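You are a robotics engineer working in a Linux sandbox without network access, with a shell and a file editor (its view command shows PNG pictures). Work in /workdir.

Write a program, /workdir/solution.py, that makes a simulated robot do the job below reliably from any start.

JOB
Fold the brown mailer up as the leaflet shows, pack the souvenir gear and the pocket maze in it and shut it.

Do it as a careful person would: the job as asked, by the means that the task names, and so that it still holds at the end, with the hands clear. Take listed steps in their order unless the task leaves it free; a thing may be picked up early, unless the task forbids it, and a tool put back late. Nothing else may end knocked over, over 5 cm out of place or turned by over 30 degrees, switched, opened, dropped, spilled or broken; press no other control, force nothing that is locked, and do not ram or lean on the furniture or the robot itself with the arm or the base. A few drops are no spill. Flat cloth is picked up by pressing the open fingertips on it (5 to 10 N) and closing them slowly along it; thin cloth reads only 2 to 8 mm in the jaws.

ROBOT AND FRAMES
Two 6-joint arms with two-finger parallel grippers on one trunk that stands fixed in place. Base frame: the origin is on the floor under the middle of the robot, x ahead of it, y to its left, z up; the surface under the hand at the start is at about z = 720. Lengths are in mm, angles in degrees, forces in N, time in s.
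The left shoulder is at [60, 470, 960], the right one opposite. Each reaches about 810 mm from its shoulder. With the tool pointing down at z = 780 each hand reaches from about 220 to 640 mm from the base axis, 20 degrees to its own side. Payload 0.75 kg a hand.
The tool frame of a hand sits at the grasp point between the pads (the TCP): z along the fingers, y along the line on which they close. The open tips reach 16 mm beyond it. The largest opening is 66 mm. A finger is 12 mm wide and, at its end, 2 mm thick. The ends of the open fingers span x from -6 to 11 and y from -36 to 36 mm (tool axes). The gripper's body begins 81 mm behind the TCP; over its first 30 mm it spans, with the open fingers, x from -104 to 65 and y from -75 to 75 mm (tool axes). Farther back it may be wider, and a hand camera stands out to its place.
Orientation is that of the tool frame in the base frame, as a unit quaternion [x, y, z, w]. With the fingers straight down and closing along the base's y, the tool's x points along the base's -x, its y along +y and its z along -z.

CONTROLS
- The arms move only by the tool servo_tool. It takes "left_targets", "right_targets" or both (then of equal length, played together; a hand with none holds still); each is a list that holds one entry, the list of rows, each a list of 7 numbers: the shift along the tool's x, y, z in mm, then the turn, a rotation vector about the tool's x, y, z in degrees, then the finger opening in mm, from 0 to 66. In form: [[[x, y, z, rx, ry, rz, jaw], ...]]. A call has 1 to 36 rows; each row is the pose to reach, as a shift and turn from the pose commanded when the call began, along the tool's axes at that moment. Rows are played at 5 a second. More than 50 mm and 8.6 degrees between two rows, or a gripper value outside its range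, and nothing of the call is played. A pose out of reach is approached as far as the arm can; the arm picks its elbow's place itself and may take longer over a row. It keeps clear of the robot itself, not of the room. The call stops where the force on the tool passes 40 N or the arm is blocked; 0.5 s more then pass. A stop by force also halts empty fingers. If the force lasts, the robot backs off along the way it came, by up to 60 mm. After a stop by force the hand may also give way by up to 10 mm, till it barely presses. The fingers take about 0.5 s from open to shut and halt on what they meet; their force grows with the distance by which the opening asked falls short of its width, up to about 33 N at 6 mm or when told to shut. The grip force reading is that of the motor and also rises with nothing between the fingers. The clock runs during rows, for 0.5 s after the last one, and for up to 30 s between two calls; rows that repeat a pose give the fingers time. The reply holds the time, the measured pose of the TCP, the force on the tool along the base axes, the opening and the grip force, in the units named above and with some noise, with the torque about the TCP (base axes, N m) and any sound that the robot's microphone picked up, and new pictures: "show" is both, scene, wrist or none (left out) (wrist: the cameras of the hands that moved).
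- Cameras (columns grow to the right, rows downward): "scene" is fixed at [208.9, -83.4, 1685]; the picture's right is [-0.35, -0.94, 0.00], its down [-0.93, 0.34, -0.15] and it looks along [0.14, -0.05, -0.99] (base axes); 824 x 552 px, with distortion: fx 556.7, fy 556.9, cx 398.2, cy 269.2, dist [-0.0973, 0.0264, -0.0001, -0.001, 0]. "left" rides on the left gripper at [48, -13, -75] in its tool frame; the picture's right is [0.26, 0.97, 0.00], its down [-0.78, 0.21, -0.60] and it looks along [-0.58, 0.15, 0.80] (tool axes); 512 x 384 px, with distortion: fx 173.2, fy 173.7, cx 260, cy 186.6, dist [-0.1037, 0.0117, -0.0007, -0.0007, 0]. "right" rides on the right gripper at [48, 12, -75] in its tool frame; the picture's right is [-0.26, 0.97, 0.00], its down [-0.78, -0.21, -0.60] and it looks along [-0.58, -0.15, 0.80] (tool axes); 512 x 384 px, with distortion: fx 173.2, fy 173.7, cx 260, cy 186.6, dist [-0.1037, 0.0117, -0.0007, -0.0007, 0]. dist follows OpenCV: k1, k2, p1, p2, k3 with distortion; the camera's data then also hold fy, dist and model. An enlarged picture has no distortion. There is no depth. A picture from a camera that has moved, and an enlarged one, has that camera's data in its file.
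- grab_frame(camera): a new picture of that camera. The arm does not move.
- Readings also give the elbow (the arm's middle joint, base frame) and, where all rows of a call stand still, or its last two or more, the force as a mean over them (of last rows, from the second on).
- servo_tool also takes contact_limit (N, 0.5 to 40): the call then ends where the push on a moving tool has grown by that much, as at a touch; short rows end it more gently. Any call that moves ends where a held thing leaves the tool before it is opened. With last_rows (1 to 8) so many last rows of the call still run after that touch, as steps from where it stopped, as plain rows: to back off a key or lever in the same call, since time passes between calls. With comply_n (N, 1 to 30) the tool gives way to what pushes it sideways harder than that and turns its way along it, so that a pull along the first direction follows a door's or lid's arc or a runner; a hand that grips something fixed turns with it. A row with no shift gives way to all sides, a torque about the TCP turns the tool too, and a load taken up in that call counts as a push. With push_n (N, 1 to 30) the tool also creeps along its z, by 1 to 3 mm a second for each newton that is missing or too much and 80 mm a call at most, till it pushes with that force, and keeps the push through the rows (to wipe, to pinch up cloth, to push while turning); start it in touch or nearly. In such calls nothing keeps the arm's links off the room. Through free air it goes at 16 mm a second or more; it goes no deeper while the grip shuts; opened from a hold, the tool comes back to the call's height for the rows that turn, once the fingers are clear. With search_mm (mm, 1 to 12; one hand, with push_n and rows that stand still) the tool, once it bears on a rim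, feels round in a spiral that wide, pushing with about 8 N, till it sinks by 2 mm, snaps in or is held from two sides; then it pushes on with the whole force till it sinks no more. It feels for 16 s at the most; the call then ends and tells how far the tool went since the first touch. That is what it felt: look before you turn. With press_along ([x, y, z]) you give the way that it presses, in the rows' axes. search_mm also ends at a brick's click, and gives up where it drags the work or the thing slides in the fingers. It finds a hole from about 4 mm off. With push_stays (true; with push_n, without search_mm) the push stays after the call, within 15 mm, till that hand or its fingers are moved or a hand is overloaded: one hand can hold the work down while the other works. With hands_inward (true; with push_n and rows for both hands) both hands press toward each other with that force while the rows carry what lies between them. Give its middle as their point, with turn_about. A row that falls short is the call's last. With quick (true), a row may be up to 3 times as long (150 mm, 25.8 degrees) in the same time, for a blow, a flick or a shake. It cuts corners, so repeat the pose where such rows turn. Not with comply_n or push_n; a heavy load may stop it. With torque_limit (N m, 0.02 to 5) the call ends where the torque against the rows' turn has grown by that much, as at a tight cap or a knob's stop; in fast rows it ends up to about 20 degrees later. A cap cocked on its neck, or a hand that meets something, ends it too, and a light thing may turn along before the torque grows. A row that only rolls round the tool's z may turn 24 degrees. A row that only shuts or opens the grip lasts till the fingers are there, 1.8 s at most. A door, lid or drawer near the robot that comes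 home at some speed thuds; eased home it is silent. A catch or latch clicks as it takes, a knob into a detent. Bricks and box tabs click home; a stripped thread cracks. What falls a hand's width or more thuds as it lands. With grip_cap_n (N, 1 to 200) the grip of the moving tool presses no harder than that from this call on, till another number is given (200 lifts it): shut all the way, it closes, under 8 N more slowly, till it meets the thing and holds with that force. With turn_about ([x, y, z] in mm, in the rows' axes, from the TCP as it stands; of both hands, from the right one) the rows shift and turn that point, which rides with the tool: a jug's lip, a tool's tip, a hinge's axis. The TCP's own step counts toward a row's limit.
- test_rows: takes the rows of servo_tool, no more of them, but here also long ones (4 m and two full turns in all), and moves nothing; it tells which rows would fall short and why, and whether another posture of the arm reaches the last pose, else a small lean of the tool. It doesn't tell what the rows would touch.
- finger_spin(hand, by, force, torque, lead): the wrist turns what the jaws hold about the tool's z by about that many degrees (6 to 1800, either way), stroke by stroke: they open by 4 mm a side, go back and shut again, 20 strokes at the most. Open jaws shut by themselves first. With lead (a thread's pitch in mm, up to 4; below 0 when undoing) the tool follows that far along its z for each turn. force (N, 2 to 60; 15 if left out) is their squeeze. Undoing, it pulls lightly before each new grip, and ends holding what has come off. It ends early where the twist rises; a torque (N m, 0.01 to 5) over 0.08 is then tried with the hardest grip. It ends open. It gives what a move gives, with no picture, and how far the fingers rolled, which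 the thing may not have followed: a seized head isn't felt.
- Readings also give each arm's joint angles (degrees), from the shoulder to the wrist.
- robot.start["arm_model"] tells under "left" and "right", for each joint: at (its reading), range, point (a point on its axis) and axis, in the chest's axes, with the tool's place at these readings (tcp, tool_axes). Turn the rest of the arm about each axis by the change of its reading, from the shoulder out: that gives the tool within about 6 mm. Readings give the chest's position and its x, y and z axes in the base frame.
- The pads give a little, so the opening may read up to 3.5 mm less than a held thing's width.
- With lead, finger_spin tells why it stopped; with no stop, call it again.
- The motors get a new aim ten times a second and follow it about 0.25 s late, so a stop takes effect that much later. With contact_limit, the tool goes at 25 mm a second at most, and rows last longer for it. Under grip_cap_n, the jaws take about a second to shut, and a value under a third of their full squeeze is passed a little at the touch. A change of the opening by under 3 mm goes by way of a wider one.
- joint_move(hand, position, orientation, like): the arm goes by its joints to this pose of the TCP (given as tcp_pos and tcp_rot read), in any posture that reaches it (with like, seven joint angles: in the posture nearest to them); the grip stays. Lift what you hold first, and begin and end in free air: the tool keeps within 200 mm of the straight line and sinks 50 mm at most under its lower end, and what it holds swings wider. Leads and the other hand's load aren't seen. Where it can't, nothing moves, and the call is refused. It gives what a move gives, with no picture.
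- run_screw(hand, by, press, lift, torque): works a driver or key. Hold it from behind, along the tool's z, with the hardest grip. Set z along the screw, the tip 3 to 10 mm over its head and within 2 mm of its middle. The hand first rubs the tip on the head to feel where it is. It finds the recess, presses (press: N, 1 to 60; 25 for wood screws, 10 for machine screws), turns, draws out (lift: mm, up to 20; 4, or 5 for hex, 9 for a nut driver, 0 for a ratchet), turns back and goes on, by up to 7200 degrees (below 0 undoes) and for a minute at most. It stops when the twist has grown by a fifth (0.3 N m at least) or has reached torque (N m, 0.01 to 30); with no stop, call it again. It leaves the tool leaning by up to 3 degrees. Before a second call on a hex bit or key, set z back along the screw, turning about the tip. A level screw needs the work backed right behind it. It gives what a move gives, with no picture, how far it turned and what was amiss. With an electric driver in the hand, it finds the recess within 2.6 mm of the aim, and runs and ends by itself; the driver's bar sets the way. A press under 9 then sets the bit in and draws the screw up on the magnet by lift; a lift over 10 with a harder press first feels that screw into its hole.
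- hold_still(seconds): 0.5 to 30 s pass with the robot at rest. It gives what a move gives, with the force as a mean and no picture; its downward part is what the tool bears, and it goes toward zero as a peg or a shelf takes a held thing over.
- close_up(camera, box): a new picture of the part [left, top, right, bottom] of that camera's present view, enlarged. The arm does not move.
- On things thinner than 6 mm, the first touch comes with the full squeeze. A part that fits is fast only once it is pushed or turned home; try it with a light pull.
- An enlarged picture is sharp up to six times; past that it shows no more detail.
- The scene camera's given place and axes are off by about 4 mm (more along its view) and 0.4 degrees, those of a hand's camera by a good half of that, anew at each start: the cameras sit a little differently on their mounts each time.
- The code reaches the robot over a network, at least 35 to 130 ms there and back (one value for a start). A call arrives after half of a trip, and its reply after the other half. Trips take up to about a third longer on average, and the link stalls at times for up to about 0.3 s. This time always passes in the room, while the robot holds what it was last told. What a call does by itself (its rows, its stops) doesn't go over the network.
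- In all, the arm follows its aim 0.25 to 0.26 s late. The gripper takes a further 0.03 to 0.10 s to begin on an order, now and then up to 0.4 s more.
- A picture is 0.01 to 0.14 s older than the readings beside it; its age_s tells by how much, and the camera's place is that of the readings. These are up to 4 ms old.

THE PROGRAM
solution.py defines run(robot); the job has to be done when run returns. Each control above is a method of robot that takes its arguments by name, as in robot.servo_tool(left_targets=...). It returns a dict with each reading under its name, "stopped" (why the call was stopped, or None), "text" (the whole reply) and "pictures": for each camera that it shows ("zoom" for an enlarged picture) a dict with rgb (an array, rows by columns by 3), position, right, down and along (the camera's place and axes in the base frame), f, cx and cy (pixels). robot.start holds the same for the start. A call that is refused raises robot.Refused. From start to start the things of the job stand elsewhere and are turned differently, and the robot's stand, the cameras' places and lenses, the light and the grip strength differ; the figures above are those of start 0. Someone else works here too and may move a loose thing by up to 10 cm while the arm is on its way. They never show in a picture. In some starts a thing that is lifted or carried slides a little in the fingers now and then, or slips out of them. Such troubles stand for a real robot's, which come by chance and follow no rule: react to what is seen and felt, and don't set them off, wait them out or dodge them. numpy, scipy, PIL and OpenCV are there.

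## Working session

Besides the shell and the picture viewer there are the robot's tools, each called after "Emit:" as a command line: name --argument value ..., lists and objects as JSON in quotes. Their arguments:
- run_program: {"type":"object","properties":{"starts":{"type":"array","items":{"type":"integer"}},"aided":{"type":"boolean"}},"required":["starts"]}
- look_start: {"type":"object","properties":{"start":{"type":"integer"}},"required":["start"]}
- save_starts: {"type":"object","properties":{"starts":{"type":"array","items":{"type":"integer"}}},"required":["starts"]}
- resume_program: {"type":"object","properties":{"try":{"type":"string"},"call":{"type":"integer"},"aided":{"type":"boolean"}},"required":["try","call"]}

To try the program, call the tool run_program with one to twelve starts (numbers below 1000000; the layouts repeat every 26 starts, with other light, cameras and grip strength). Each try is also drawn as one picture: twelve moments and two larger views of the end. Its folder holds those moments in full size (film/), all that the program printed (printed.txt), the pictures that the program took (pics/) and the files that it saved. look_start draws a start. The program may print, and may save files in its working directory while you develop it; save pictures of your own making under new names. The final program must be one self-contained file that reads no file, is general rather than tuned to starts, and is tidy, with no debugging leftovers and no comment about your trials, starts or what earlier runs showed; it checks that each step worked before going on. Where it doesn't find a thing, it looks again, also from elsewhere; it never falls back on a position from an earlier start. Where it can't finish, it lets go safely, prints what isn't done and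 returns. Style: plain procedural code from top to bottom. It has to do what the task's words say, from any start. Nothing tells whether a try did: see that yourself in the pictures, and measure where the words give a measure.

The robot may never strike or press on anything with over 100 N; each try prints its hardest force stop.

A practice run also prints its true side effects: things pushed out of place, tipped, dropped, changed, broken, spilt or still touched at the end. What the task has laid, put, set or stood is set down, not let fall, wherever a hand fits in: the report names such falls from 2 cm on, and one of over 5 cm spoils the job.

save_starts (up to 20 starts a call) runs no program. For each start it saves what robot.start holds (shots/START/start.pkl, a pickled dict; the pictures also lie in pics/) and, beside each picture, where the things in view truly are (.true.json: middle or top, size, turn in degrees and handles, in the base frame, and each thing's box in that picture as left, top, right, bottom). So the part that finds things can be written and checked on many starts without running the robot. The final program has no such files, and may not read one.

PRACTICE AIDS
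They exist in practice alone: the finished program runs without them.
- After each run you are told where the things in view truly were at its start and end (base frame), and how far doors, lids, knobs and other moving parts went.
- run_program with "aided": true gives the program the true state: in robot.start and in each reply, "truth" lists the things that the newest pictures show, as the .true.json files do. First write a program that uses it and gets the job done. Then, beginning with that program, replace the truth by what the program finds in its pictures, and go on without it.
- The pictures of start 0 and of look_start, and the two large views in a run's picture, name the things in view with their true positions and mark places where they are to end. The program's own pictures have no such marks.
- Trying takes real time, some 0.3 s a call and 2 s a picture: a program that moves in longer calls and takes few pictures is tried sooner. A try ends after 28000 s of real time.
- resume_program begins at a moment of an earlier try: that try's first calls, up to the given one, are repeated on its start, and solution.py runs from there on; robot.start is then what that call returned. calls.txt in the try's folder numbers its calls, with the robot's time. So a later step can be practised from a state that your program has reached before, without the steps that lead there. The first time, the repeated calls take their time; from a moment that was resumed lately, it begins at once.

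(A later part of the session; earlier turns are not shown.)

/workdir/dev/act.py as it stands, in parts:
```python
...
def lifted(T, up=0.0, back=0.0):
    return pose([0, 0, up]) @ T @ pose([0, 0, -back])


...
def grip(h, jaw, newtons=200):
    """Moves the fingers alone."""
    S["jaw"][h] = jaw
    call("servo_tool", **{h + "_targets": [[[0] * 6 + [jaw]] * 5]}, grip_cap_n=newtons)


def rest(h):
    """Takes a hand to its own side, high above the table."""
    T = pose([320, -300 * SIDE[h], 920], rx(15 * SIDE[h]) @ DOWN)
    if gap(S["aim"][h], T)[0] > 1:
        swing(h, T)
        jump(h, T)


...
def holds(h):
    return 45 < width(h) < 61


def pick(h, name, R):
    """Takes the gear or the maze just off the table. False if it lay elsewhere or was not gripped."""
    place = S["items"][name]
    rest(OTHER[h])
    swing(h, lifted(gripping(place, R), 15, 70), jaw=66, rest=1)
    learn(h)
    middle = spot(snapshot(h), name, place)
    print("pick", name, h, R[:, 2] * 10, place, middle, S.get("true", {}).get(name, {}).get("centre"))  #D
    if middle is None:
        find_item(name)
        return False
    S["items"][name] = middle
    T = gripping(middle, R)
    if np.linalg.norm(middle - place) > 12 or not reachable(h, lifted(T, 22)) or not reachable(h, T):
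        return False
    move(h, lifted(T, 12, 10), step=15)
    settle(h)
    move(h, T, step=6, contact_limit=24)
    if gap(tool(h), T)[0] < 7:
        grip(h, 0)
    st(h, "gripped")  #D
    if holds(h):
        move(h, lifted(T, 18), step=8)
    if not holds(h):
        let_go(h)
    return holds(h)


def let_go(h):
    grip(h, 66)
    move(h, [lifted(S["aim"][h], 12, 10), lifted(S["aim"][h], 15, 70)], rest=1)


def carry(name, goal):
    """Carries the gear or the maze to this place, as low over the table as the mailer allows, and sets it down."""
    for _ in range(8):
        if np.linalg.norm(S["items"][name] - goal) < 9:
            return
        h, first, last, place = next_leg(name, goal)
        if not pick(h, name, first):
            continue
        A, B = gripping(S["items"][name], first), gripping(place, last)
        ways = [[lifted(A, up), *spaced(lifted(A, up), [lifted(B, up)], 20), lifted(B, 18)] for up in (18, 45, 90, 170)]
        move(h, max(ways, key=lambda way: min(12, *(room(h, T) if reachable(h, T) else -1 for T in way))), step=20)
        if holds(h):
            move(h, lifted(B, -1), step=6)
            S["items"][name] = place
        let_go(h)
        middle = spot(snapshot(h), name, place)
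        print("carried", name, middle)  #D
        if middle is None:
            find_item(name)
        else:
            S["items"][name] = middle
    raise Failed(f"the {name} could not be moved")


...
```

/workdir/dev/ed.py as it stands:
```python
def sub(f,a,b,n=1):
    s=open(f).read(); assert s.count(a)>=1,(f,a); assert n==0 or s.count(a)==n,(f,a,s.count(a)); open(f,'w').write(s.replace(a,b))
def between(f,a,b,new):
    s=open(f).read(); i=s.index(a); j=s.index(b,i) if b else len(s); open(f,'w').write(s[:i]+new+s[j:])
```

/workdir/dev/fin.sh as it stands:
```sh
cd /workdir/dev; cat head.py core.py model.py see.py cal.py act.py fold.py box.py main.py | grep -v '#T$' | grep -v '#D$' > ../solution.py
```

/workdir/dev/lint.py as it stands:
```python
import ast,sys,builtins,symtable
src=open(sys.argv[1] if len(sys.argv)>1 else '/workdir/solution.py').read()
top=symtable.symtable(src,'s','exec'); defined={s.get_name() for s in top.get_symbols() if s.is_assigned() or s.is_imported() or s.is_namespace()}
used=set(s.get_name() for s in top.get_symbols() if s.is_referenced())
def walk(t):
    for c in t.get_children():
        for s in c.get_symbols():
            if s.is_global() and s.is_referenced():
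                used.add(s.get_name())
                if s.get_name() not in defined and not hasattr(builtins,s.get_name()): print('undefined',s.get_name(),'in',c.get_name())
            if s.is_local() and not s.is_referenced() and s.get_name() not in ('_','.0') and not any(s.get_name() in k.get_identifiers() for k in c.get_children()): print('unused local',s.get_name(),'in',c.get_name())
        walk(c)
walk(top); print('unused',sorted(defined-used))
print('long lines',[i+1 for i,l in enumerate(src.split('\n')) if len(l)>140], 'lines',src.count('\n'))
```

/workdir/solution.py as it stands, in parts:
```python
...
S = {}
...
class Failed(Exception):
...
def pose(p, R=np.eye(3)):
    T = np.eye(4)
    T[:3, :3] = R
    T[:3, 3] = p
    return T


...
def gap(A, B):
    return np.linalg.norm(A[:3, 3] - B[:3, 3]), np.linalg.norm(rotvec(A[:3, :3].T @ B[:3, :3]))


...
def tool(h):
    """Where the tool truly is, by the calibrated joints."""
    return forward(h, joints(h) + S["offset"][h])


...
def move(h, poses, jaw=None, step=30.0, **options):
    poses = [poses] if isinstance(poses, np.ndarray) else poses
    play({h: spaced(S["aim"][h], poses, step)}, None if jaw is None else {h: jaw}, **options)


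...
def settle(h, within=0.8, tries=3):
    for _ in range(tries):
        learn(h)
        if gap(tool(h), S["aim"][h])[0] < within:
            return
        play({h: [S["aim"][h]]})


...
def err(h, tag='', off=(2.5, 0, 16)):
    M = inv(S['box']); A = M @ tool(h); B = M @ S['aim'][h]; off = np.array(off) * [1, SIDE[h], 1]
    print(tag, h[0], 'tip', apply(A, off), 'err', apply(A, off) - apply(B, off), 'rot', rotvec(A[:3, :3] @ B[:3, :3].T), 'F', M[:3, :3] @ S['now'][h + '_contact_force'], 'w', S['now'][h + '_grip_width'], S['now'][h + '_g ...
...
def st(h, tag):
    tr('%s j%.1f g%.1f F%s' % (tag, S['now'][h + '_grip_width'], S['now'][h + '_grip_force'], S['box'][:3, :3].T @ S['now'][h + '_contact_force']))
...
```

Emit:
run_program --starts '[107,13,108,17]' --aided true

```text
start 107: the program ran to its end; ended at 246 s after 175 calls; force stops 0; side effects: none; picture: runs/080_start107/film.png
truly, at the start (base frame, mm): brown mailer middle [299.0, 157.0, 721.0], turned -68.0 degrees; souvenir gear middle [404.0, -101.0, 728.0], turned 23.0 degrees; brown mailer inside top [303.0, 158.0, 723.0], turned -68.0 degrees; pocket maze middle [526.0, -84.0, 728.0], turned 65.0 degrees; brown mailer right inner wall middle [368.0, -13.0, 721.0], turned to 0.0 degrees (shut 90.0, open 0.0); brown mailer right wall top middle [356.0, 17.0, 721.0], turned to 0.0 degrees (shut 90.0, open 0.0); brown mailer right outer wall middle [344.0, 48.0, 721.0], turned to -0.0 degrees (shut 90.0, open 0.0); brown mailer right front ear middle [265.0, 27.0, 721.0], turned to -0.0 degrees (shut 90.0, open 0.0); brown mailer left back ear middle [333.0, 287.0, 721.0], turned to 0.0 degrees (shut 90.0, open 0.0); brown mailer left lid wing middle [413.0,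 309.0, 721.0], turned to 0.0 degrees (shut 90.0, open 0.0); brown mailer back wall middle [376.0, 188.0, 721.0], turned to -0.0 degrees (shut 90.0, open 0.0); brown mailer lid middle [450.0, 218.0, 721.0], turned to -0.0 degrees (shut 90.0, open 0.0); brown mailer left outer wall middle [255.0, 266.0, 721.0], turned to -0.0 degrees (shut 90.0, open 0.0); brown mailer right back ear middle [415.0, 87.0, 721.0], turned to 0.0 degrees (shut 90.0, open 0.0); brown mailer left wall top middle [243.0, 297.0, 721.0], turned to 0.0 degrees (shut 90.0, open 0.0); brown mailer left inner wall middle [231.0, 327.0, 721.0], turned to 0.0 degrees (shut 90.0, open 0.0)
truly, at the end (base frame, mm): brown mailer middle [301.0, 111.0, 721.0], turned -88.0 degrees; souvenir gear middle [489.0, -130.0, 728.0], turned 15.0 degrees; brown mailer inside top [305.0, 111.0, 723.0], turned -88.0 degrees; pocket maze middle [520.0, -69.0, 728.0], turned 67.0 degrees; brown mailer left inner wall middle [293.0, 294.0, 722.0], turned to -0.0 degrees (shut 90.0, open 0.0); brown mailer left wall top middle [294.0, 262.0, 722.0], turned to 0.8 degrees (shut 90.0, open 0.0); brown mailer left outer wall middle [296.0, 229.0, 721.0], turned to 0.0 degrees (shut 90.0, open 0.0); brown mailer left back ear middle [377.0, 222.0, 722.0], turned to 0.1 degrees (shut 90.0, open 0.0); brown mailer left front ear middle [216.0, 215.0, 722.0], turned to 0.2 degrees (shut 90.0, open 0.0); brown mailer left lid wing middle [459.0, 216.0, 722.0], turned to 0.0 degrees (shut 90.0, open 0.0); brown mailer back wall middle [383.0, 115.0, 722.0], turned to 0.0 degrees (shut 90.0, open 0.0); brown mailer front wall middle [219.0, 108.0, 722.0], turned to 0.2 degrees (shut 90.0, open 0.0); brown mailer right inner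 wall middle [309.0, -72.0, 722.0], turned to -0.0 degrees (shut 90.0, open 0.0); brown mailer lid middle [463.0, 118.0, 722.0], turned to -0.0 degrees (shut 90.0, open 0.0); brown mailer right wall top middle [307.0, -40.0, 722.0], turned to 0.6 degrees (shut 90.0, open 0.0); purple plug middle [400.0, 568.0, 728.0], turned -90.0 degrees
truly, parts that move: brown mailer right inner wall turns from 90 (shut) to 0 (open) degrees: 0 at the start, 0 to 0 on the way, -0 at the end; brown mailer right wall top turns from 90 (shut) to 0 (open) degrees: 0 at the start, 0 to 0.6 on the way, 0.6 at the end; brown mailer right outer wall turns from 90 (shut) to 0 (open) degrees: -0 at the start, -0.1 to -0 on the way, -0 at the end; brown mailer right front ear turns from 90 (shut) to 0 (open) degrees: -0 at the start, -0 to 0.2 on the way, 0.2 at the end; brown mailer left back ear turns from 90 (shut) to 0 (open) degrees: 0 at the start, 0 to 0.1 on the way, 0.1 at the end; brown mailer left lid wing turns from 90 (shut) to 0 (open) degrees: 0 at the start, 0 to 0 on the way, 0 at the end; brown mailer back wall turns from 90 (shut) to 0 (open) degrees: -0 at the start, -0 to -0 on the way, 0 at the end; brown mailer lid turns from 90 (shut) to 0 (open) degrees: -0 at the start, -0 to -0 on the way, -0 at the end

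start 13: the program ran to its end; ended at 294 s after 207 calls; force stops 0; side effects: none; picture: runs/080_start13/film.png
truly, at the start (base frame, mm): brown mailer middle [369.0, 113.0, 722.0], turned -69.0 degrees; souvenir gear middle [355.0, -179.0, 728.0], turned 82.0 degrees; brown mailer inside top [373.0, 115.0, 723.0], turned -69.0 degrees; pocket maze middle [478.0, -153.0, 728.0], turned -95.0 degrees; brown mailer left outer wall middle [327.0, 223.0, 722.0], turned to -0.0 degrees (shut 90.0, open 0.0); brown mailer left back ear middle [406.0, 243.0, 722.0], turned to -0.0 degrees (shut 90.0, open 0.0); brown mailer back wall middle [446.0, 143.0, 722.0], turned to -0.0 degrees (shut 90.0, open 0.0); brown mailer left wall top middle [315.0, 254.0, 722.0], turned to -0.0 degrees (shut 90.0, open 0.0); brown mailer left front ear middle [255.0, 185.0, 722.0], turned to -0.0 degrees (shut 90.0, open 0.0); brown mailer left inner wall middle [303.0, 284.0, 722.0], turned to -0.0 degrees (shut 90.0, open 0.0); brown mailer front wall middle [293.0, 84.0, 722.0], turned to -0.0 degrees (shut 90.0, open 0.0); brown mailer left lid wing middle [486.0, 263.0, 722.0], turned to -0.0 degrees (shut 90.0, open 0.0); brown mailer right inner wall middle [435.0, -58.0, 722.0], turned to -0.0 degrees (shut 90.0, open 0.0); brown mailer lid middle [521.0, 171.0, 722.0], turned to 0.0 degrees (shut 90.0, open 0.0); brown mailer right wall top middle [423.0, -28.0, 722.0], turned to -0.0 degrees (shut 90.0, open 0.0); brown mailer right front ear middle [332.0, -17.0, 722.0], turned to -0.0 degrees (shut 90.0, open 0.0)
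truly, at the end (base frame, mm): brown mailer middle [302.0, 110.0, 722.0], turned -88.0 degrees; souvenir gear middle [532.0, -64.0, 728.0], turned 27.0 degrees; brown mailer inside top [306.0, 110.0, 723.0], turned -88.0 degrees; pocket maze middle [498.0, -126.0, 728.0], turned -94.0 degrees; brown mailer left inner wall middle [295.0, 293.0, 722.0], turned to -0.0 degrees (shut 90.0, open 0.0); brown mailer left wall top middle [296.0, 260.0, 722.0], turned to 0.5 degrees (shut 90.0, open 0.0); brown mailer left outer wall middle [297.0, 228.0, 722.0], turned to 0.0 degrees (shut 90.0, open 0.0); brown mailer left back ear middle [378.0, 221.0, 722.0], turned to 0.0 degrees (shut 90.0, open 0.0); brown mailer left front ear middle [217.0, 215.0, 722.0], turned to 0.0 degrees (shut 90.0, open 0.0); brown mailer left lid wing middle [461.0, 214.0, 722.0], turned to 0.0 degrees (shut 90.0, open 0.0); brown mailer back wall middle [384.0, 113.0, 722.0], turned to 0.0 degrees (shut 90.0, open 0.0); brown mailer front wall middle [220.0, 107.0, 722.0], turned to 0.2 degrees (shut 90.0, open 0.0); brown mailer right inner wall middle [309.0, -73.0, 722.0], turned to -0.0 degrees (shut 90.0, open 0.0); brown mailer lid middle [464.0, 116.0, 722.0], turned to -0.0 degrees (shut 90.0, open 0.0); brown mailer right wall top middle [307.0, -41.0, 722.0], turned to 1.1 degrees (shut 90.0, open 0.0); brown mailer tuck flap middle [541.0, 119.0, 722.0], turned to 0.0 degrees (shut 90.0, open 0.0)
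truly, parts that move: brown mailer left outer wall turns from 90 (shut) to 0 (open) degrees: -0 at the start, -0.1 to -0 on the way, 0 at the end; brown mailer left back ear turns from 90 (shut) to 0 (open) degrees: -0 at the start, -0 to -0 on the way, 0 at the end; brown mailer back wall turns from 90 (shut) to 0 (open) degrees: -0 at the start, -0 to -0 on the way, 0 at the end; brown mailer left wall top turns from 90 (shut) to 0 (open) degrees: -0 at the start, -0 to 0.5 on the way, 0.5 at the end; brown mailer left front ear turns from 90 (shut) to 0 (open) degrees: -0 at the start, -0 to -0 on the way, 0 at the end; brown mailer left inner wall turns from 90 (shut) to 0 (open) degrees: -0 at the start, -0 to -0 on the way, -0 at the end; brown mailer front wall turns from 90 (shut) to 0 (open) degrees: -0 at the start, -0 to 0.2 on the way, 0.2 at the end; brown mailer left lid wing turns from 90 (shut) to 0 (open) degrees: -0 at the start, -0 to -0 on the way, 0 at the end

start 108: the program ran to its end; ended at 316 s after 215 calls; force stops 0; side effects: none; picture: runs/080_start108/film.png
truly, at the start (base frame, mm): brown mailer middle [325.0, -11.0, 721.0], turned -58.0 degrees; souvenir gear middle [286.0, -186.0, 730.0], turned 99.0 degrees; brown mailer inside top [328.0, -9.0, 723.0], turned -58.0 degrees; pocket maze middle [531.0, -117.0, 728.0], turned -58.0 degrees; brown mailer back wall middle [394.0, 33.0, 721.0], turned to -0.0 degrees (shut 90.0, open 0.0); brown mailer left back ear middle [335.0, 124.0, 721.0], turned to 0.0 degrees (shut 90.0, open 0.0); brown mailer left outer wall middle [262.0, 89.0, 721.0], turned to -0.0 degrees (shut 90.0, open 0.0); brown mailer lid middle [462.0, 76.0, 721.0], turned to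 -0.0 degrees (shut 90.0, open 0.0); brown mailer left wall top middle [244.0, 117.0, 721.0], turned to 0.0 degrees (shut 90.0, open 0.0); brown mailer left lid wing middle [410.0, 160.0, 721.0], turned to 0.0 degrees (shut 90.0, open 0.0); brown mailer front wall middle [256.0, -55.0, 721.0], turned to -0.0 degrees (shut 90.0, open 0.0); brown mailer right back ear middle [451.0, -59.0, 721.0], turned to 0.0 degrees (shut 90.0, open 0.0); brown mailer left front ear middle [199.0, 37.0, 721.0], turned to -0.0 degrees (shut 90.0, open 0.0); brown mailer right outer wall middle [388.0, -110.0, 721.0], turned to -0.0 degrees (shut 90.0, open 0.0); brown mailer left inner wall middle [227.0, 144.0, 721.0], turned to 0.0 degrees (shut 90.0, open 0.0); brown mailer right lid wing middle [515.0, -7.0, 721.0], turned to 0.0 degrees (shut 90.0, open 0.0)
truly, at the end (base frame, mm): brown mailer middle [297.0, 103.0, 722.0], turned -88.0 degrees; souvenir gear middle [492.0, -133.0, 728.0], turned 89.0 degrees; brown mailer inside top [301.0, 103.0, 723.0], turned -88.0 degrees; pocket maze middle [523.0, -70.0, 728.0], turned -54.0 degrees; brown mailer left inner wall middle [289.0, 286.0, 722.0], turned to -0.0 degrees (shut 90.0, open 0.0); brown mailer left wall top middle [291.0, 254.0, 722.0], turned to 0.8 degrees (shut 90.0, open 0.0); brown mailer left outer wall middle [292.0, 221.0, 722.0], turned to -0.0 degrees (shut 90.0, open 0.0); brown mailer left back ear middle [373.0, 214.0, 722.0], turned to 0.1 degrees (shut 90.0, open 0.0); brown mailer left front ear middle [212.0, 208.0, 722.0], turned to 0.0 degrees (shut 90.0, open 0.0); brown mailer left lid wing middle [455.0, 208.0, 722.0], turned to 0.1 degrees (shut 90.0, open 0.0); brown mailer back wall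 middle [379.0, 106.0, 722.0], turned to 0.0 degrees (shut 90.0, open 0.0); brown mailer right inner wall middle [304.0, -80.0, 722.0], turned to 0.0 degrees (shut 90.0, open 0.0); brown mailer front wall middle [215.0, 100.0, 722.0], turned to 0.3 degrees (shut 90.0, open 0.0); brown mailer lid middle [459.0, 110.0, 722.0], turned to -0.0 degrees (shut 90.0, open 0.0); brown mailer right wall top middle [303.0, -48.0, 722.0], turned to 1.1 degrees (shut 90.0, open 0.0); brown mailer tuck flap middle [536.0, 113.0, 722.0], turned to -0.0 degrees (shut 90.0, open 0.0)
truly, parts that move: brown mailer back wall turns from 90 (shut) to 0 (open) degrees: -0 at the start, -0 to -0 on the way, 0 at the end; brown mailer left back ear turns from 90 (shut) to 0 (open) degrees: 0 at the start, 0 to 0.1 on the way, 0.1 at the end; brown mailer left outer wall turns from 90 (shut) to 0 (open) degrees: -0 at the start, -0.1 to -0 on the way, -0 at the end; brown mailer lid turns from 90 (shut) to 0 (open) degrees: -0 at the start, -0 to -0 on the way, -0 at the end; brown mailer left wall top turns from 90 (shut) to 0 (open) degrees: 0 at the start, 0 to 0.8 on the way, 0.8 at the end; brown mailer left lid wing turns from 90 (shut) to 0 (open) degrees: 0 at the start, 0 to 0.1 on the way, 0.1 at the end; brown mailer front wall turns from 90 (shut) to 0 (open) degrees: -0 at the start, -0 to 0.3 on the way, 0.3 at the end; brown mailer right back ear turns from 90 (shut) to 0 (open) degrees: 0 at the start, 0 to 0.2 on the way, 0.2 at the end

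start 17: the program ran to its end; ended at 307 s after 197 calls; force stops 0; side effects: none; picture: runs/080_start17/film.png
truly, at the start (base frame, mm): brown mailer middle [264.0, 71.0, 721.0], turned -110.0 degrees; souvenir gear middle [220.0, -204.0, 728.0], turned -53.0 degrees; brown mailer inside top [268.0, 70.0, 723.0], turned -110.0 degrees; pocket maze middle [354.0, -204.0, 728.0], turned -16.0 degrees; brown mailer back wall middle [341.0, 43.0, 721.0], turned to -0.0 degrees (shut 90.0, open 0.0); brown mailer lid middle [417.0, 16.0, 721.0], turned to -0.0 degrees (shut 90.0, open 0.0); brown mailer left back ear middle [377.0, 145.0, 721.0], turned to 0.0 degrees (shut 90.0, open 0.0); brown mailer left lid wing middle [451.0, 108.0, 721.0], turned to 0.0 degrees (shut 90.0, open 0.0); brown mailer right back ear middle [303.0, -58.0, 721.0], turned to 0.0 degrees (shut 90.0, open 0.0); brown mailer left outer wall middle [304.0, 182.0, 721.0], turned to -0.0 degrees (shut 90.0, open 0.0); brown mailer right lid wing middle [383.0, -77.0, 721.0], turned to 0.0 degrees (shut 90.0, open 0.0); brown mailer tuck flap middle [489.0, -10.0, 721.0], turned to -0.0 degrees (shut 90.0, open 0.0); brown mailer right outer wall middle [224.0, -40.0, 721.0], turned to -0.0 degrees (shut 90.0, open 0.0); brown mailer left wall top middle [316.0, 213.0, 721.0], turned to 0.0 degrees (shut 90.0, open 0.0); brown mailer front wall middle [187.0, 99.0, 721.0], turned to 0.0 degrees (shut 90.0, open 0.0); brown mailer right wall top middle [212.0, -70.0, 721.0], turned to 0.0 degrees (shut 90.0, open 0.0)
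truly, at the end (base frame, mm): brown mailer middle [290.0, 105.0, 722.0], turned -93.0 degrees; souvenir gear middle [518.0, -74.0, 728.0], turned -35.0 degrees; brown mailer inside top [294.0, 105.0, 723.0], turned -93.0 degrees; pocket maze middle [486.0, -133.0, 728.0], turned -19.0 degrees; brown mailer left inner wall middle [301.0, 288.0, 722.0], turned to -0.0 degrees (shut 90.0, open 0.0); brown mailer left wall top middle [299.0, 256.0, 722.0], turned to 0.6 degrees (shut 90.0, open 0.0); brown mailer left outer wall middle [297.0, 223.0, 722.0], turned to -0.0 degrees (shut 90.0, open 0.0); brown mailer left back ear middle [377.0, 208.0, 722.0], turned to 0.1 degrees (shut 90.0, open 0.0); brown mailer left front ear middle [216.0, 218.0, 722.0], turned to 0.0 degrees (shut 90.0, open 0.0); brown mailer left lid wing middle [459.0, 194.0, 722.0], turned to 0.0 degrees (shut 90.0, open 0.0); brown mailer back wall middle [372.0, 100.0, 722.0], turned to 0.0 degrees (shut 90.0, open 0.0); brown mailer front wall middle [209.0, 110.0, 722.0], turned to 0.1 degrees (shut 90.0, open 0.0); brown mailer right inner wall middle [279.0, -78.0, 722.0], turned to -0.0 degrees (shut 90.0, open 0.0); brown mailer lid middle [452.0, 96.0, 722.0], turned to 0.0 degrees (shut 90.0, open 0.0); brown mailer right wall top middle [281.0, -45.0, 722.0], turned to -0.0 degrees (shut 90.0, open 0.0); brown mailer right outer wall middle [283.0, -13.0, 722.0], turned to 0.0 degrees (shut 90.0, open 0.0)
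truly, parts that move: brown mailer back wall turns from 90 (shut) to 0 (open) degrees: -0 at the start, -0 to -0 on the way, 0 at the end; brown mailer lid turns from 90 (shut) to 0 (open) degrees: -0 at the start, -0 to -0 on the way, 0 at the end; brown mailer left back ear turns from 90 (shut) to 0 (open) degrees: 0 at the start, 0 to 0.1 on the way, 0.1 at the end; brown mailer left lid wing turns from 90 (shut) to 0 (open) degrees: 0 at the start, 0 to 0 on the way, 0 at the end; brown mailer right back ear turns from 90 (shut) to 0 (open) degrees: 0 at the start, 0 to 0.1 on the way, 0.1 at the end; brown mailer left outer wall turns from 90 (shut) to 0 (open) degrees: -0 at the start, -0.1 to -0 on the way, -0 at the end; brown mailer right lid wing turns from 90 (shut) to 0 (open) degrees: 0 at the start, 0 to 0 on the way, 0 at the end; brown mailer tuck flap turns from 90 (shut) to 0 (open) degrees: -0 at the start, -0 to -0 on the way, -0 at the end
```

```bash
cd /workdir; grep -A200 "  over" runs/080_start107/dbg.txt | cut -c1-170 | head -34; for s in 107 13 108 17; do echo == $s; grep "  down\|PICK" runs/080_start$s/dbg.txt | cut -c1-120 | sed 's/miss.*//; s/souvenir //; s/pocket //' | paste - -; done
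```

```text
  over along -0.8 side 0.5 up -2.8 miss [ -6 -21 -20  -5  39  28] way [-1  1 -1 -1  1  1] trim [[-2, -5, 14, -12, -12, -20], [-1, -2, 33, 6, -36, 7]]
  near along -0.3 side 0.3 up 1.4 miss [  1  42 -57  -4  60   8] way [-1  1 -1 -1 -1  1] trim [[-4, -17, 9, -13, 12, -3], [-5, -7, 21, 3, -27, 14]]
  sett along 0.3 side -1.5 up -1.0 miss [  6 -19  19  15 -36 -12] way [-1  1 -1 -1  1  1] trim [[-4, 8, -3, -14, 24, 2], [-4, 3, -9, 0, 3, 16]]
  sett along 0.3 side 0.6 up 0.5 miss [ -7  -2  15  14 -11  -2] way [ 1 -1  1  1 -1 -1] trim [[-2, -3, 2, -10, 2, -6], [0, -2, 2, 9, -6, 13]]
  sett along 0.2 side 0.3 up -0.2 miss [ -4   3 -10  15  25  20] way [-1 -1  1  1 -1 -1] trim [[-6, -4, 11, -2, -1, -6], [-2, -3, 6, 12, -12, 12]]
  down 2.3 along 1.0 side 0.8 up -0.5 miss [  1 -24  37   0  -6 -14] way [-1  1 -1 -1 -1  1] trim [[-6, -4, 11, -2, -1, -6], [-2, -3, 6, 12, -12, 12]]
  shut along 2.4 side 1.3 up -0.3 miss [  6 -26  40   9  27 -14] way [-1  1 -1 -1 -1  1] trim [[-6, -4, 11, -2, -1, -6], [-2, -3, 6, 12, -12, 12]]
PICK souvenir gear [ 0.3  0.  -1. ] w 52.3 item moved side 1.0 along 1.0 second look [1.6 0.2]
  over along -0.2 side -1.1 up 0.0 miss [  6   1  -9 -34  25  14] way [-1  1 -1  1 -1 -1] trim [[-6, -4, 11, -2, -1, -6], [-2, -3, 6, 12, -12, 12]]
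  near along -0.2 side 0.2 up 0.4 miss [ -3   9  -1  44  -4 -52] way [ 1  1 -1 -1 -1  1] trim [[-5, -3, 9, -22, 5, -3], [2, -3, 1, 4, 3, 20]]
  down 1.6 along -0.1 side 0.3 up -0.4 miss [ -7  -1   5  54   6 -89] way [ 1  1 -1  1 -1 -1] trim [[-7, 2, 9, -11, 4, -33], [1, -1, 0, 31, 1, 8]]
  shut along 1.5 side -0.6 up 0.0 miss [-18  -7   7 -26  58  11] way [ 1  1 -1  1 -1 -1] trim [[-7, 2, 9, -11, 4, -33], [1, -1, 0, 31, 1, 8]]
PICK pocket maze [ 0.2  0.6 -0.8] w 54.4 item moved side -1.6 along 1.6 second look [1.5 2.9]
  over along 0.2 side -0.5 up 0.4 miss [  3  -8  25   1 -40  31] way [-1  1 -1 -1  1  1] trim [[-7, 2, 9, -11, 4, -33], [1, -1, 0, 31, 1, 8]]
  near along -0.6 side -0.8 up 0.1 miss [ -9   9 -19  38  -6 -53] way [-1  1 -1 -1 -1  1] trim [[-6, -3, 15, -11, -19, -14], [3, -3, 15, 31, -9, 16]]
  sett along 1.7 side 0.3 up 0.2 miss [  2   3 -10  38  52 -13] way [-1  1 -1  1 -1 -1] trim [[-8, 3, 10, -2, -21, -44], [-3, -1, 4, 54, -13, 4]]
  sett along 1.3 side -0.2 up -0.2 miss [ 13 -11  11 -11  16  47] way [-1  1 -1  1  1 -1] trim [[-7, 4, 8, 21, -9, -47], [-1, 0, -2, 63, 17, -4]]
  sett along -2.1 side -1.3 up -0.0 miss [  4  14 -17 -41 -43  47] way [ 1 -1  1 -1  1  1] trim [[-4, -2, 10, 14, 1, -36], [6, -3, 4, 61, 21, 24]]
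  down 2.4 along -1.1 side 1.1 up -0.7 miss [ -6 -19  31 -46 -33  25] way [-1  1 -1 -1 -1  1] trim [[-4, -2, 10, 14, 1, -36], [6, -3, 4, 61, 21, 24]]
  shut along 0.6 side 2.0 up -0.6 miss [ -2 -26  41 -35   6  25] way [-1  1 -1 -1 -1  1] trim [[-4, -2, 10, 14, 1, -36], [6, -3, 4, 61, 21, 24]]
PICK souvenir gear [ 0.3  0.  -1. ] w 52.1 item moved side 2.0 along 1.0 second look [ 1.4 -0.4]
  over along 0.2 side 0.3 up 0.9 miss [ -7  16 -14  -7  16 -27] way [-1  1 -1  1 -1 -1] trim [[-4, -2, 10, 14, 1, -36], [6, -3, 4, 61, 21, 24]]
  near along -1.7 side 0.7 up 0.0 miss [  8  24 -50 -36   1  32] way [ 1  1 -1 -1 -1  1] trim [[-6, 7, 7, 10, 5, -42], [2, 1, -4, 59, 31, 8]]
  sett along 0.5 side -0.2 up -0.0 miss [ -1  -7  11  -7  -1 -28] way [ 1  1 -1 -1 -1  1] trim [[-1, 22, -5, 2, 5, -23], [4, 7, -34, 37, 32, 16]]
  down 1.5 along 0.7 side 1.0 up -0.6 miss [-15 -11  17  41  -3 -91] way [ 1  1 -1  1 -1 -1] trim [[-2, 18, -2, 0, 5, -39], [4, 5, -27, 33, 31, 9]]
  shut along 2.5 side 0.7 up -0.4 miss [-15 -29  35 -60   3  69] way [ 1  1 -1  1 -1 -1] trim [[-2, 18, -2, 0, 5, -39], [4, 5, -27, 33, 31, 9]]
PICK pocket maze [ 0.2  0.6 -0.8] w 54.1 item moved side 0.3 along 0.9 second look [1.3 3.2]
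  over along -0.7 side 2.1 up -0.4 miss [-17 -24  39 -17 -22  15] way [-1  1 -1 -1  1  1] trim [[-2, 18, -2, 0, 5, -39], [4, 5, -27, 33, 31, 9]]
  near along -0.2 side -0.5 up -0.0 miss [ -9  -4   7  36 -27 -38] way [-1  1 -1 -1 -1  1] trim [[-6, 3, 7, -4, -9, -30], [-7, 0, -4, 23, 26, 13]]
  down 1.6 along -0.1 side -0.1 up 0.1 miss [  0  -6  19  -9 -29  39] way [-1  1 -1 -1 -1  1] trim [[-8, 1, 9, 5, -15, -53], [-12, -1, 0, 44, 10, 4]]
  shut along 1.5 side 1.0 up 0.1 miss [  5 -14  28  -6  16  39] way [-1  1 -1 -1 -1  1] trim [[-8, 1, 9, 5, -15, -53], [-12, -1, 0, 44, 10, 4]]
PICK souvenir gear [ 0.3  0.  -1. ] w 52.3 item moved side 1.0 along 1.0 second look [ 1.7 -0.1]
  over along -0.7 side -1.4 up 0.6 miss [15  7 -4 -8  4  4] way [-1  1 -1  1 -1 -1] trim [[-8, 1, 9, 5, -15, -53], [-12, -1, 0, 44, 10, 4]]
  near along -0.0 side -0.1 up -0.4 miss [  1  -8   9  11  -4 -19] way [ 1  1 -1 -1 -1  1] trim [[-4, 5, 8, 0, -14, -52], [-3, 0, -3, 43, 13, 7]]
== 107
  down 2.3 along 1.0 side 0.8 up -0.5 	PICK gear [ 0.3  0.  -1. ] w 52.3 item moved side 1.0 along 1.0 second look [1.6 0.2]
  down 1.6 along -0.1 side 0.3 up -0.4 	PICK maze [ 0.2  0.6 -0.8] w 54.4 item moved side -1.6 along 1.6 second look [1.5 2.9]
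  down 2.4 along -1.1 side 1.1 up -0.7 	PICK gear [ 0.3  0.  -1. ] w 52.1 item moved side 2.0 along 1.0 second look [ 1.4 -0.4]
  down 1.5 along 0.7 side 1.0 up -0.6 	PICK maze [ 0.2  0.6 -0.8] w 54.1 item moved side 0.3 along 0.9 second look [1.3 3.2]
  down 1.6 along -0.1 side -0.1 up 0.1 	PICK gear [ 0.3  0.  -1. ] w 52.3 item moved side 1.0 along 1.0 second look [ 1.7 -0.1]
  down 1.5 along -0.3 side 0.1 up -0.5 	PICK maze [ 0.2  0.6 -0.8] w 54.3 item moved side 0.3 along 0.9 second look [1.9 3.1]
== 13
  down 1.5 along -1.1 side -0.5 up -1.0 	PICK gear [ 0.2  0.6 -0.8] w 52.7 item moved side -0.9 along 0.3 second look [1.7 2.4]
  down 1.5 along -1.1 side 0.7 up 0.8 	PICK maze [ 0.3  0.  -1. ] w 54.4 item moved side 1.0 along 1.0 second look [ 1.1 -0.2]
  down 2.7 along 0.4 side -0.3 up 0.8 	PICK gear [ 0.2  0.6 -0.8] w 52.5 item moved side -1.9 along 0.7 second look [1.7 2.3]
  down 2.7 along 0.5 side -0.2 up 1.0 	PICK maze [ 0.3  0.  -1. ] w 54.3 item moved side 0.0 along 1.0 second look [ 1.4 -0.2]
  down 1.6 along 0.7 side -0.4 up -0.1 	PICK gear [ 0.2  0.6 -0.8] w 52.3 item moved side -1.6 along 1.6 second look [1.9 2.6]
  down 2.7 along 0.3 side -0.2 up -1.2 	PICK maze [ 0.3  0.  -1. ] w 54.3 item moved side 0.0 along 1.0 second look [1.1 0.1]
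== 108
  down 1.7 along 1.3 side 1.7 up -0.5 	PICK gear [ 0.3  0.  -1. ] w 53.8 item moved side 1.0 along 0.0 second look [1.6 0. ]
  down 1.7 along 0.4 side 0.8 up -1.0 	PICK maze [ 0.2  0.6 -0.8] w 53.9 item moved side -1.6 along 1.6 second look [1.1 2.7]
  down 3.0 along 0.9 side -1.1 up -0.6 	PICK gear [ 0.3  0.  -1. ] w 53.9 item moved side -1.0 along 1.0 second look [ 1.3 -0.1]
  down 2.5 along -0.7 side 0.9 up -0.3 	PICK maze [ 0.2  0.6 -0.8] w 54.3 item moved side 0.0 along 0.0 second look [1.3 2.1]
  down 1.6 along 0.2 side 0.6 up 0.7 	PICK gear [ 0.3  0.  -1. ] w 53.9 item moved side 0.0 along 1.0 second look [ 1.8 -0.1]
  down 1.6 along -0.6 side 0.1 up -0.5 	PICK maze [ 0.2  0.6 -0.8] w 54.2 item moved side -0.6 along 1.3 second look [0.9 1.7]
== 17
  down 2.4 along -0.3 side 0.3 up -0.2 	PICK gear [ 0.2  0.6 -0.8] w 52.1 item moved side -1.9 along 0.7 second look [0.7 2.5]
  down 1.9 along -0.1 side -0.4 up -1.1 	PICK maze [ 0.3  0.  -1. ] w 53.0 item moved side 0.0 along 1.0 second look [-0.4 -0.2]
  down 2.5 along -0.9 side 1.3 up -0.7 	PICK gear [ 0.2  0.6 -0.8] w 52.4 item moved side -0.9 along 0.3 second look [0.1 2. ]
  down 2.4 along -0.5 side 0.2 up -0.3 	PICK maze [ 0.3  0.  -1. ] w 53.4 item moved side 1.0 along 1.0 second look [-0.5 -0.3]
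  down 1.8 along -0.4 side -0.2 up -0.0 	PICK gear [ 0.2  0.6 -0.8] w 52.2 item moved side -1.6 along 1.6 second look [1.5 2.4]
  down 1.8 along -0.3 side 0.7 up 0.3 	PICK maze [ 0.3  0.  -1. ] w 53.7 item moved side 1.0 along 2.0 second look [0.1 0. ]
```

```bash
cd /workdir/dev; python - <<'E'
from ed import *
sub('act.py','''    move(h, lifted(T, 12, 10), step=15)
    settle(h)
    move(h, T, step=6, contact_limit=24)
    if gap(tool(h), T)[0] < 7:
        grip(h, 0)
    st(h, "gripped")  #D
    if holds(h):
        move(h, lifted(T, 18), step=8)
    if not holds(h):
        let_go(h)
    return holds(h)
''','''    # A hand that does not get down may have a fingertip on the thing's rim, so it tries a little to either side.
    for aside in (0, 3.5, -3.5):
        around = T @ pose([0, aside, 0])
        move(h, lifted(around, 12, 10), step=15)
        settle(h)
        move(h, around, step=6, contact_limit=24)
        err(h, "around")  #D
        if gap(tool(h), around)[0] < 7:
            grip(h, 0)
            break
    st(h, "gripped")  #D
    if holds(h):
        move(h, lifted(T, 18), step=8)
    if not holds(h):
        let_go(h)
        rest(h)
    return holds(h)
''')
sub('act.py','''    for _ in range(8):
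        if np.linalg.norm(S["items"][name] - goal) < 9:
            return
        h, first''','''    def arrived():
        return np.linalg.norm(S["items"][name] - goal) < 9

    for _ in range(8):
        if arrived():
            return
        h, first''')
sub('act.py','''    raise Failed(f"the {name} could not be moved")''','''    if not arrived():
        raise Failed(f"the {name} could not be moved")''')
E
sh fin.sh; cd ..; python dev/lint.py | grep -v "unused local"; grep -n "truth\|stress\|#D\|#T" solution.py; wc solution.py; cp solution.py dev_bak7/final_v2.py
```

```text
unused ['distance_map', 'edge_samples', 'run']
long lines [] lines 1838
 1838 10290 74573 solution.py
```

Emit:
run_program --starts '[112,113,114,115,116,117,118,119,120,121,122,123]'

```text
start 112: the program ran to its end; ended at 1244 s after 589 calls; force stops 0; side effects: none; picture: runs/081_start112/film.png
truly, at the start (base frame, mm): brown mailer middle [320.0, 51.0, 721.0], turned -80.0 degrees; souvenir gear middle [447.0, -124.0, 728.0], turned 79.0 degrees; brown mailer inside top [324.0, 51.0, 723.0], turned -80.0 degrees; pocket maze middle [601.0, -73.0, 728.0], turned 18.0 degrees; brown mailer left back ear middle [382.0, 171.0, 721.0], turned to 0.0 degrees (shut 90.0, open 0.0); brown mailer left outer wall middle [301.0, 167.0, 721.0], turned to -0.0 degrees (shut 90.0, open 0.0); brown mailer left lid wing middle [464.0, 175.0, 721.0], turned to 0.0 degrees (shut 90.0, open 0.0); brown mailer left wall top middle [295.0, 200.0, 721.0], turned to 0.0 degrees (shut 90.0, open 0.0); brown mailer back wall middle [401.0, 64.0, 721.0], turned to -0.0 degrees (shut 90.0, open 0.0); brown mailer left inner wall middle [290.0, 231.0, 721.0], turned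 to 0.0 degrees (shut 90.0, open 0.0); brown mailer lid middle [480.0, 78.0, 721.0], turned to -0.0 degrees (shut 90.0, open 0.0); brown mailer left front ear middle [223.0, 144.0, 721.0], turned to -0.0 degrees (shut 90.0, open 0.0); brown mailer front wall middle [240.0, 37.0, 721.0], turned to -0.0 degrees (shut 90.0, open 0.0); brown mailer tuck flap middle [556.0, 91.0, 721.0], turned to -0.0 degrees (shut 90.0, open 0.0); brown mailer right inner wall middle [351.0, -130.0, 721.0], turned to 0.0 degrees (shut 90.0, open 0.0); brown mailer right wall top middle [345.0, -98.0, 721.0], turned to 0.0 degrees (shut 90.0, open 0.0)
truly, at the end (base frame, mm): brown mailer left wall top middle [340.0, 130.0, 781.0], turned to 83.2 degrees (shut 90.0, open 0.0); brown mailer left outer wall middle [340.0, 134.0, 751.0], turned to 89.6 degrees (shut 90.0, open 0.0); brown mailer left inner wall middle [340.0, 127.0, 752.0], turned to 96.0 degrees (shut 90.0, open 0.0); brown mailer left lid wing middle [342.0, 122.0, 757.0], turned to 91.9 degrees (shut 90.0, open 0.0); brown mailer right wall top middle [348.0, -40.0, 781.0], turned to 83.6 degrees (shut 90.0, open 0.0); brown mailer lid middle [345.0, 45.0, 778.0], turned to 91.3 degrees (shut 90.0, open 0.0); brown mailer right outer wall middle [349.0, -43.0, 751.0], turned to 89.6 degrees (shut 90.0, open 0.0); brown mailer right inner wall middle [348.0, -36.0, 752.0], turned to 95.7 degrees (shut 90.0, open 0.0); brown mailer front wall middle [291.0, 43.0, 751.0], turned to 89.0 degrees (shut 90.0, open 0.0); brown mailer tuck flap middle [294.0, 43.0, 750.0], turned to 88.3 degrees (shut 90.0, open 0.0); brown mailer back wall middle [396.0, 48.0, 751.0], turned to 91.3 degrees (shut 90.0, open 0.0); purple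 plug middle [450.0, 568.0, 728.0], turned -90.0 degrees; purple lead middle [343.0, 605.0, 723.0]; purple plug middle [450.0, 642.0, 728.0], turned -90.0 degrees
truly, parts that move: brown mailer left back ear turns from 90 (shut) to 0 (open) degrees: 0 at the start, -16.9 to 137.5 on the way, 89.5 at the end; brown mailer left outer wall turns from 90 (shut) to 0 (open) degrees: -0 at the start, -0.2 to 90.5 on the way, 89.6 at the end; brown mailer left lid wing turns from 90 (shut) to 0 (open) degrees: 0 at the start, 0 to 160 on the way, 91.9 at the end; brown mailer left wall top turns from 90 (shut) to 0 (open) degrees: 0 at the start, 0 to 94.2 on the way, 83.2 at the end; brown mailer back wall turns from 90 (shut) to 0 (open) degrees: -0 at the start, -0.1 to 143.3 on the way, 91.3 at the end; brown mailer left inner wall turns from 90 (shut) to 0 (open) degrees: 0 at the start, 0 to 109 on the way, 96 at the end; brown mailer lid turns from 90 (shut) to 0 (open) degrees: -0 at the start, -2.6 to 91.4 on the way, 91.3 at the end; brown mailer left front ear turns from 90 (shut) to 0 (open) degrees: -0 at the start, -16.9 to 142.6 on the way, 89.4 at the end
Done.

start 113: the program ran to its end; ended at 1243 s after 604 calls; force stops 0; side effects: none; picture: runs/081_start113/film.png
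truly, at the start (base frame, mm): brown mailer middle [362.0, 40.0, 721.0], turned -124.0 degrees; souvenir gear middle [364.0, -175.0, 728.0], turned -82.0 degrees; brown mailer inside top [365.0, 38.0, 723.0], turned -124.0 degrees; pocket maze middle [524.0, -169.0, 730.0], turned 47.0 degrees; brown mailer right lid wing middle [441.0, -133.0, 721.0], turned to 0.0 degrees (shut 90.0, open 0.0); brown mailer right back ear middle [368.0, -95.0, 721.0], turned to 0.0 degrees (shut 90.0, open 0.0); brown mailer tuck flap middle [560.0, -95.0, 721.0], turned to -0.0 degrees (shut 90.0, open 0.0); brown mailer lid middle [496.0, -52.0, 721.0], turned to -0.0 degrees (shut 90.0, open 0.0); brown mailer front wall middle [295.0, 86.0, 721.0], turned to 0.0 degrees (shut 90.0, open 0.0); brown mailer left front ear middle [356.0, 174.0, 721.0], turned to -0.0 degrees (shut 90.0, open 0.0); brown mailer left outer wall middle [429.0, 137.0, 722.0], turned to -0.0 degrees (shut 90.0, open 0.0); brown mailer right inner wall middle [259.0, -112.0, 722.0], turned to -0.0 degrees (shut 90.0, open 0.0); brown mailer right wall top middle [277.0, -85.0, 722.0], turned to -0.0 degrees (shut 90.0, open 0.0); brown mailer left wall top middle [447.0, 164.0, 722.0], turned to -0.0 degrees (shut 90.0, open 0.0); brown mailer back wall middle [430.0, -7.0, 722.0], turned to 0.0 degrees (shut 90.0, open 0.0); brown mailer right outer wall middle [296.0, -58.0, 722.0], turned to 0.0 degrees (shut 90.0, open 0.0)
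truly, at the end (base frame, mm): brown mailer left wall top middle [334.0, 124.0, 781.0], turned to 82.3 degrees (shut 90.0, open 0.0); brown mailer left outer wall middle [334.0, 127.0, 751.0], turned to 89.6 degrees (shut 90.0, open 0.0); brown mailer left inner wall middle [334.0, 120.0, 752.0], turned to 96.9 degrees (shut 90.0, open 0.0); brown mailer left lid wing middle [336.0, 114.0, 757.0], turned to 94.7 degrees (shut 90.0, open 0.0); brown mailer right wall top middle [343.0, -47.0, 781.0], turned to 83.9 degrees (shut 90.0, open 0.0); brown mailer lid middle [339.0, 39.0, 778.0], turned to 91.3 degrees (shut 90.0, open 0.0); brown mailer right outer wall middle [343.0, -50.0, 751.0], turned to 89.6 degrees (shut 90.0, open 0.0); brown mailer right inner wall middle [343.0, -43.0, 752.0], turned to 95.3 degrees (shut 90.0, open 0.0); brown mailer front wall middle [286.0, 36.0, 751.0], turned to 89.0 degrees (shut 90.0, open 0.0); brown mailer tuck flap middle [289.0, 36.0, 750.0], turned to 88.3 degrees (shut 90.0, open 0.0); brown mailer back wall middle [390.0, 41.0, 751.0], turned to 91.3 degrees (shut 90.0, open 0.0)
truly, parts that move: brown mailer right lid wing turns from 90 (shut) to 0 (open) degrees: 0 at the start, -1.6 to 161.2 on the way, 94.7 at the end; brown mailer right back ear turns from 90 (shut) to 0 (open) degrees: 0 at the start, -19 to 137.1 on the way, 89.8 at the end; brown mailer tuck flap turns from 90 (shut) to 0 (open) degrees: -0 at the start, -0 to 122.4 on the way, 88.3 at the end; brown mailer lid turns from 90 (shut) to 0 (open) degrees: -0 at the start, -2.9 to 91.4 on the way, 91.3 at the end; brown mailer front wall turns from 90 (shut) to 0 (open) degrees: 0 at the start, 0 to 142 on the way, 89 at the end; brown mailer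 left front ear turns from 90 (shut) to 0 (open) degrees: -0 at the start, -14.9 to 139.5 on the way, 89.5 at the end; brown mailer left outer wall turns from 90 (shut) to 0 (open) degrees: -0 at the start, -0.2 to 90.5 on the way, 89.6 at the end; brown mailer right inner wall turns from 90 (shut) to 0 (open) degrees: -0 at the start, -0 to 108.8 on the way, 95.3 at the end
Done.

start 114: the program ran to its end; ended at 1270 s after 617 calls; force stops 0; side effects: none; picture: runs/081_start114/film.png
truly, at the start (base frame, mm): brown mailer middle [402.0, 178.0, 722.0], turned -55.0 degrees; souvenir gear middle [487.0, -99.0, 728.0], turned -43.0 degrees; brown mailer inside top [406.0, 181.0, 723.0], turned -55.0 degrees; pocket maze middle [591.0, -235.0, 728.0], turned 134.0 degrees; brown mailer front wall middle [336.0, 131.0, 722.0], turned to -0.0 degrees (shut 90.0, open 0.0); brown mailer left outer wall middle [334.0, 274.0, 722.0], turned to -0.0 degrees (shut 90.0, open 0.0); brown mailer left front ear middle [274.0, 219.0, 722.0], turned to -0.0 degrees (shut 90.0, open 0.0); brown mailer back wall middle [469.0, 226.0, 722.0], turned to -0.0 degrees (shut 90.0, open 0.0); brown mailer left wall top middle [315.0, 301.0, 722.0], turned to -0.0 degrees (shut 90.0, open 0.0); brown mailer left back ear middle [405.0, 313.0, 722.0], turned to -0.0 degrees (shut 90.0, open 0.0); brown mailer right outer wall middle [471.0, 82.0, 722.0], turned to -0.0 degrees (shut 90.0, open 0.0); brown mailer right front ear middle [399.0, 44.0, 722.0], turned to -0.0 degrees (shut 90.0, open 0.0); brown mailer left inner wall middle [296.0, 327.0, 722.0], turned to -0.0 degrees (shut 90.0, open 0.0); brown mailer right back ear middle [531.0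, 137.0, 722.0], turned to -0.0 degrees (shut 90.0, open 0.0); brown mailer right wall top middle [490.0, 55.0, 722.0], turned to -0.0 degrees (shut 90.0, open 0.0); brown mailer lid middle [535.0, 273.0, 722.0], turned to 0.0 degrees (shut 90.0, open 0.0)
truly, at the end (base frame, mm): brown mailer left wall top middle [330.0, 124.0, 781.0], turned to 82.1 degrees (shut 90.0, open 0.0); brown mailer left outer wall middle [330.0, 127.0, 751.0], turned to 89.6 degrees (shut 90.0, open 0.0); brown mailer left inner wall middle [331.0, 120.0, 752.0], turned to 97.1 degrees (shut 90.0, open 0.0); brown mailer left lid wing middle [332.0, 114.0, 757.0], turned to 94.3 degrees (shut 90.0, open 0.0); purple lead middle [343.0, 505.0, 723.0]; purple plug middle [450.0, 468.0, 728.0], turned -90.0 degrees; brown mailer right wall top middle [340.0, -46.0, 781.0], turned to 83.0 degrees (shut 90.0, open 0.0); brown mailer lid middle [335.0, 39.0, 778.0], turned to 91.3 degrees (shut 90.0, open 0.0); brown mailer right outer wall middle [340.0, -50.0, 751.0], turned to 89.6 degrees (shut 90.0, open 0.0); brown mailer right inner wall middle [340.0, -43.0, 752.0], turned to 96.3 degrees (shut 90.0, open 0.0); brown mailer front wall middle [282.0, 36.0, 751.0], turned to 89.0 degrees (shut 90.0, open 0.0); brown mailer tuck flap middle [285.0, 36.0, 750.0], turned to 88.3 degrees (shut 90.0, open 0.0); brown mailer back wall middle [387.0, 42.0, 751.0], turned to 91.3 degrees (shut 90.0, open 0.0); purple plug middle [450.0, 542.0, 728.0], turned -90.0 degrees
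truly, parts that move: brown mailer front wall turns from 90 (shut) to 0 (open) degrees: -0 at the start, -0 to 140.6 on the way, 89 at the end; brown mailer left outer wall turns from 90 (shut) to 0 (open) degrees: -0 at the start, -0.2 to 90.6 on the way, 89.6 at the end; brown mailer left front ear turns from 90 (shut) to 0 (open) degrees: -0 at the start, -12 to 139.2 on the way, 89.5 at the end; brown mailer back wall turns from 90 (shut) to 0 (open) degrees: -0 at the start, -0.1 to 143.3 on the way, 91.3 at the end; brown mailer left wall top turns from 90 (shut) to 0 (open) degrees: -0 at the start, -0 to 90.3 on the way, 82.1 at the end; brown mailer left back ear turns from 90 (shut) to 0 (open) degrees: -0 at the start, -17.4 to 137.8 on the way, 89.5 at the end; brown mailer right outer wall turns from 90 (shut) to 0 (open) degrees: -0 at the start, -0.2 to 90.5 on the way, 89.6 at the end; brown mailer right front ear turns from 90 (shut) to 0 (open) degrees: -0 at the start, -12 to 141.6 on the way, 89.5 at the end
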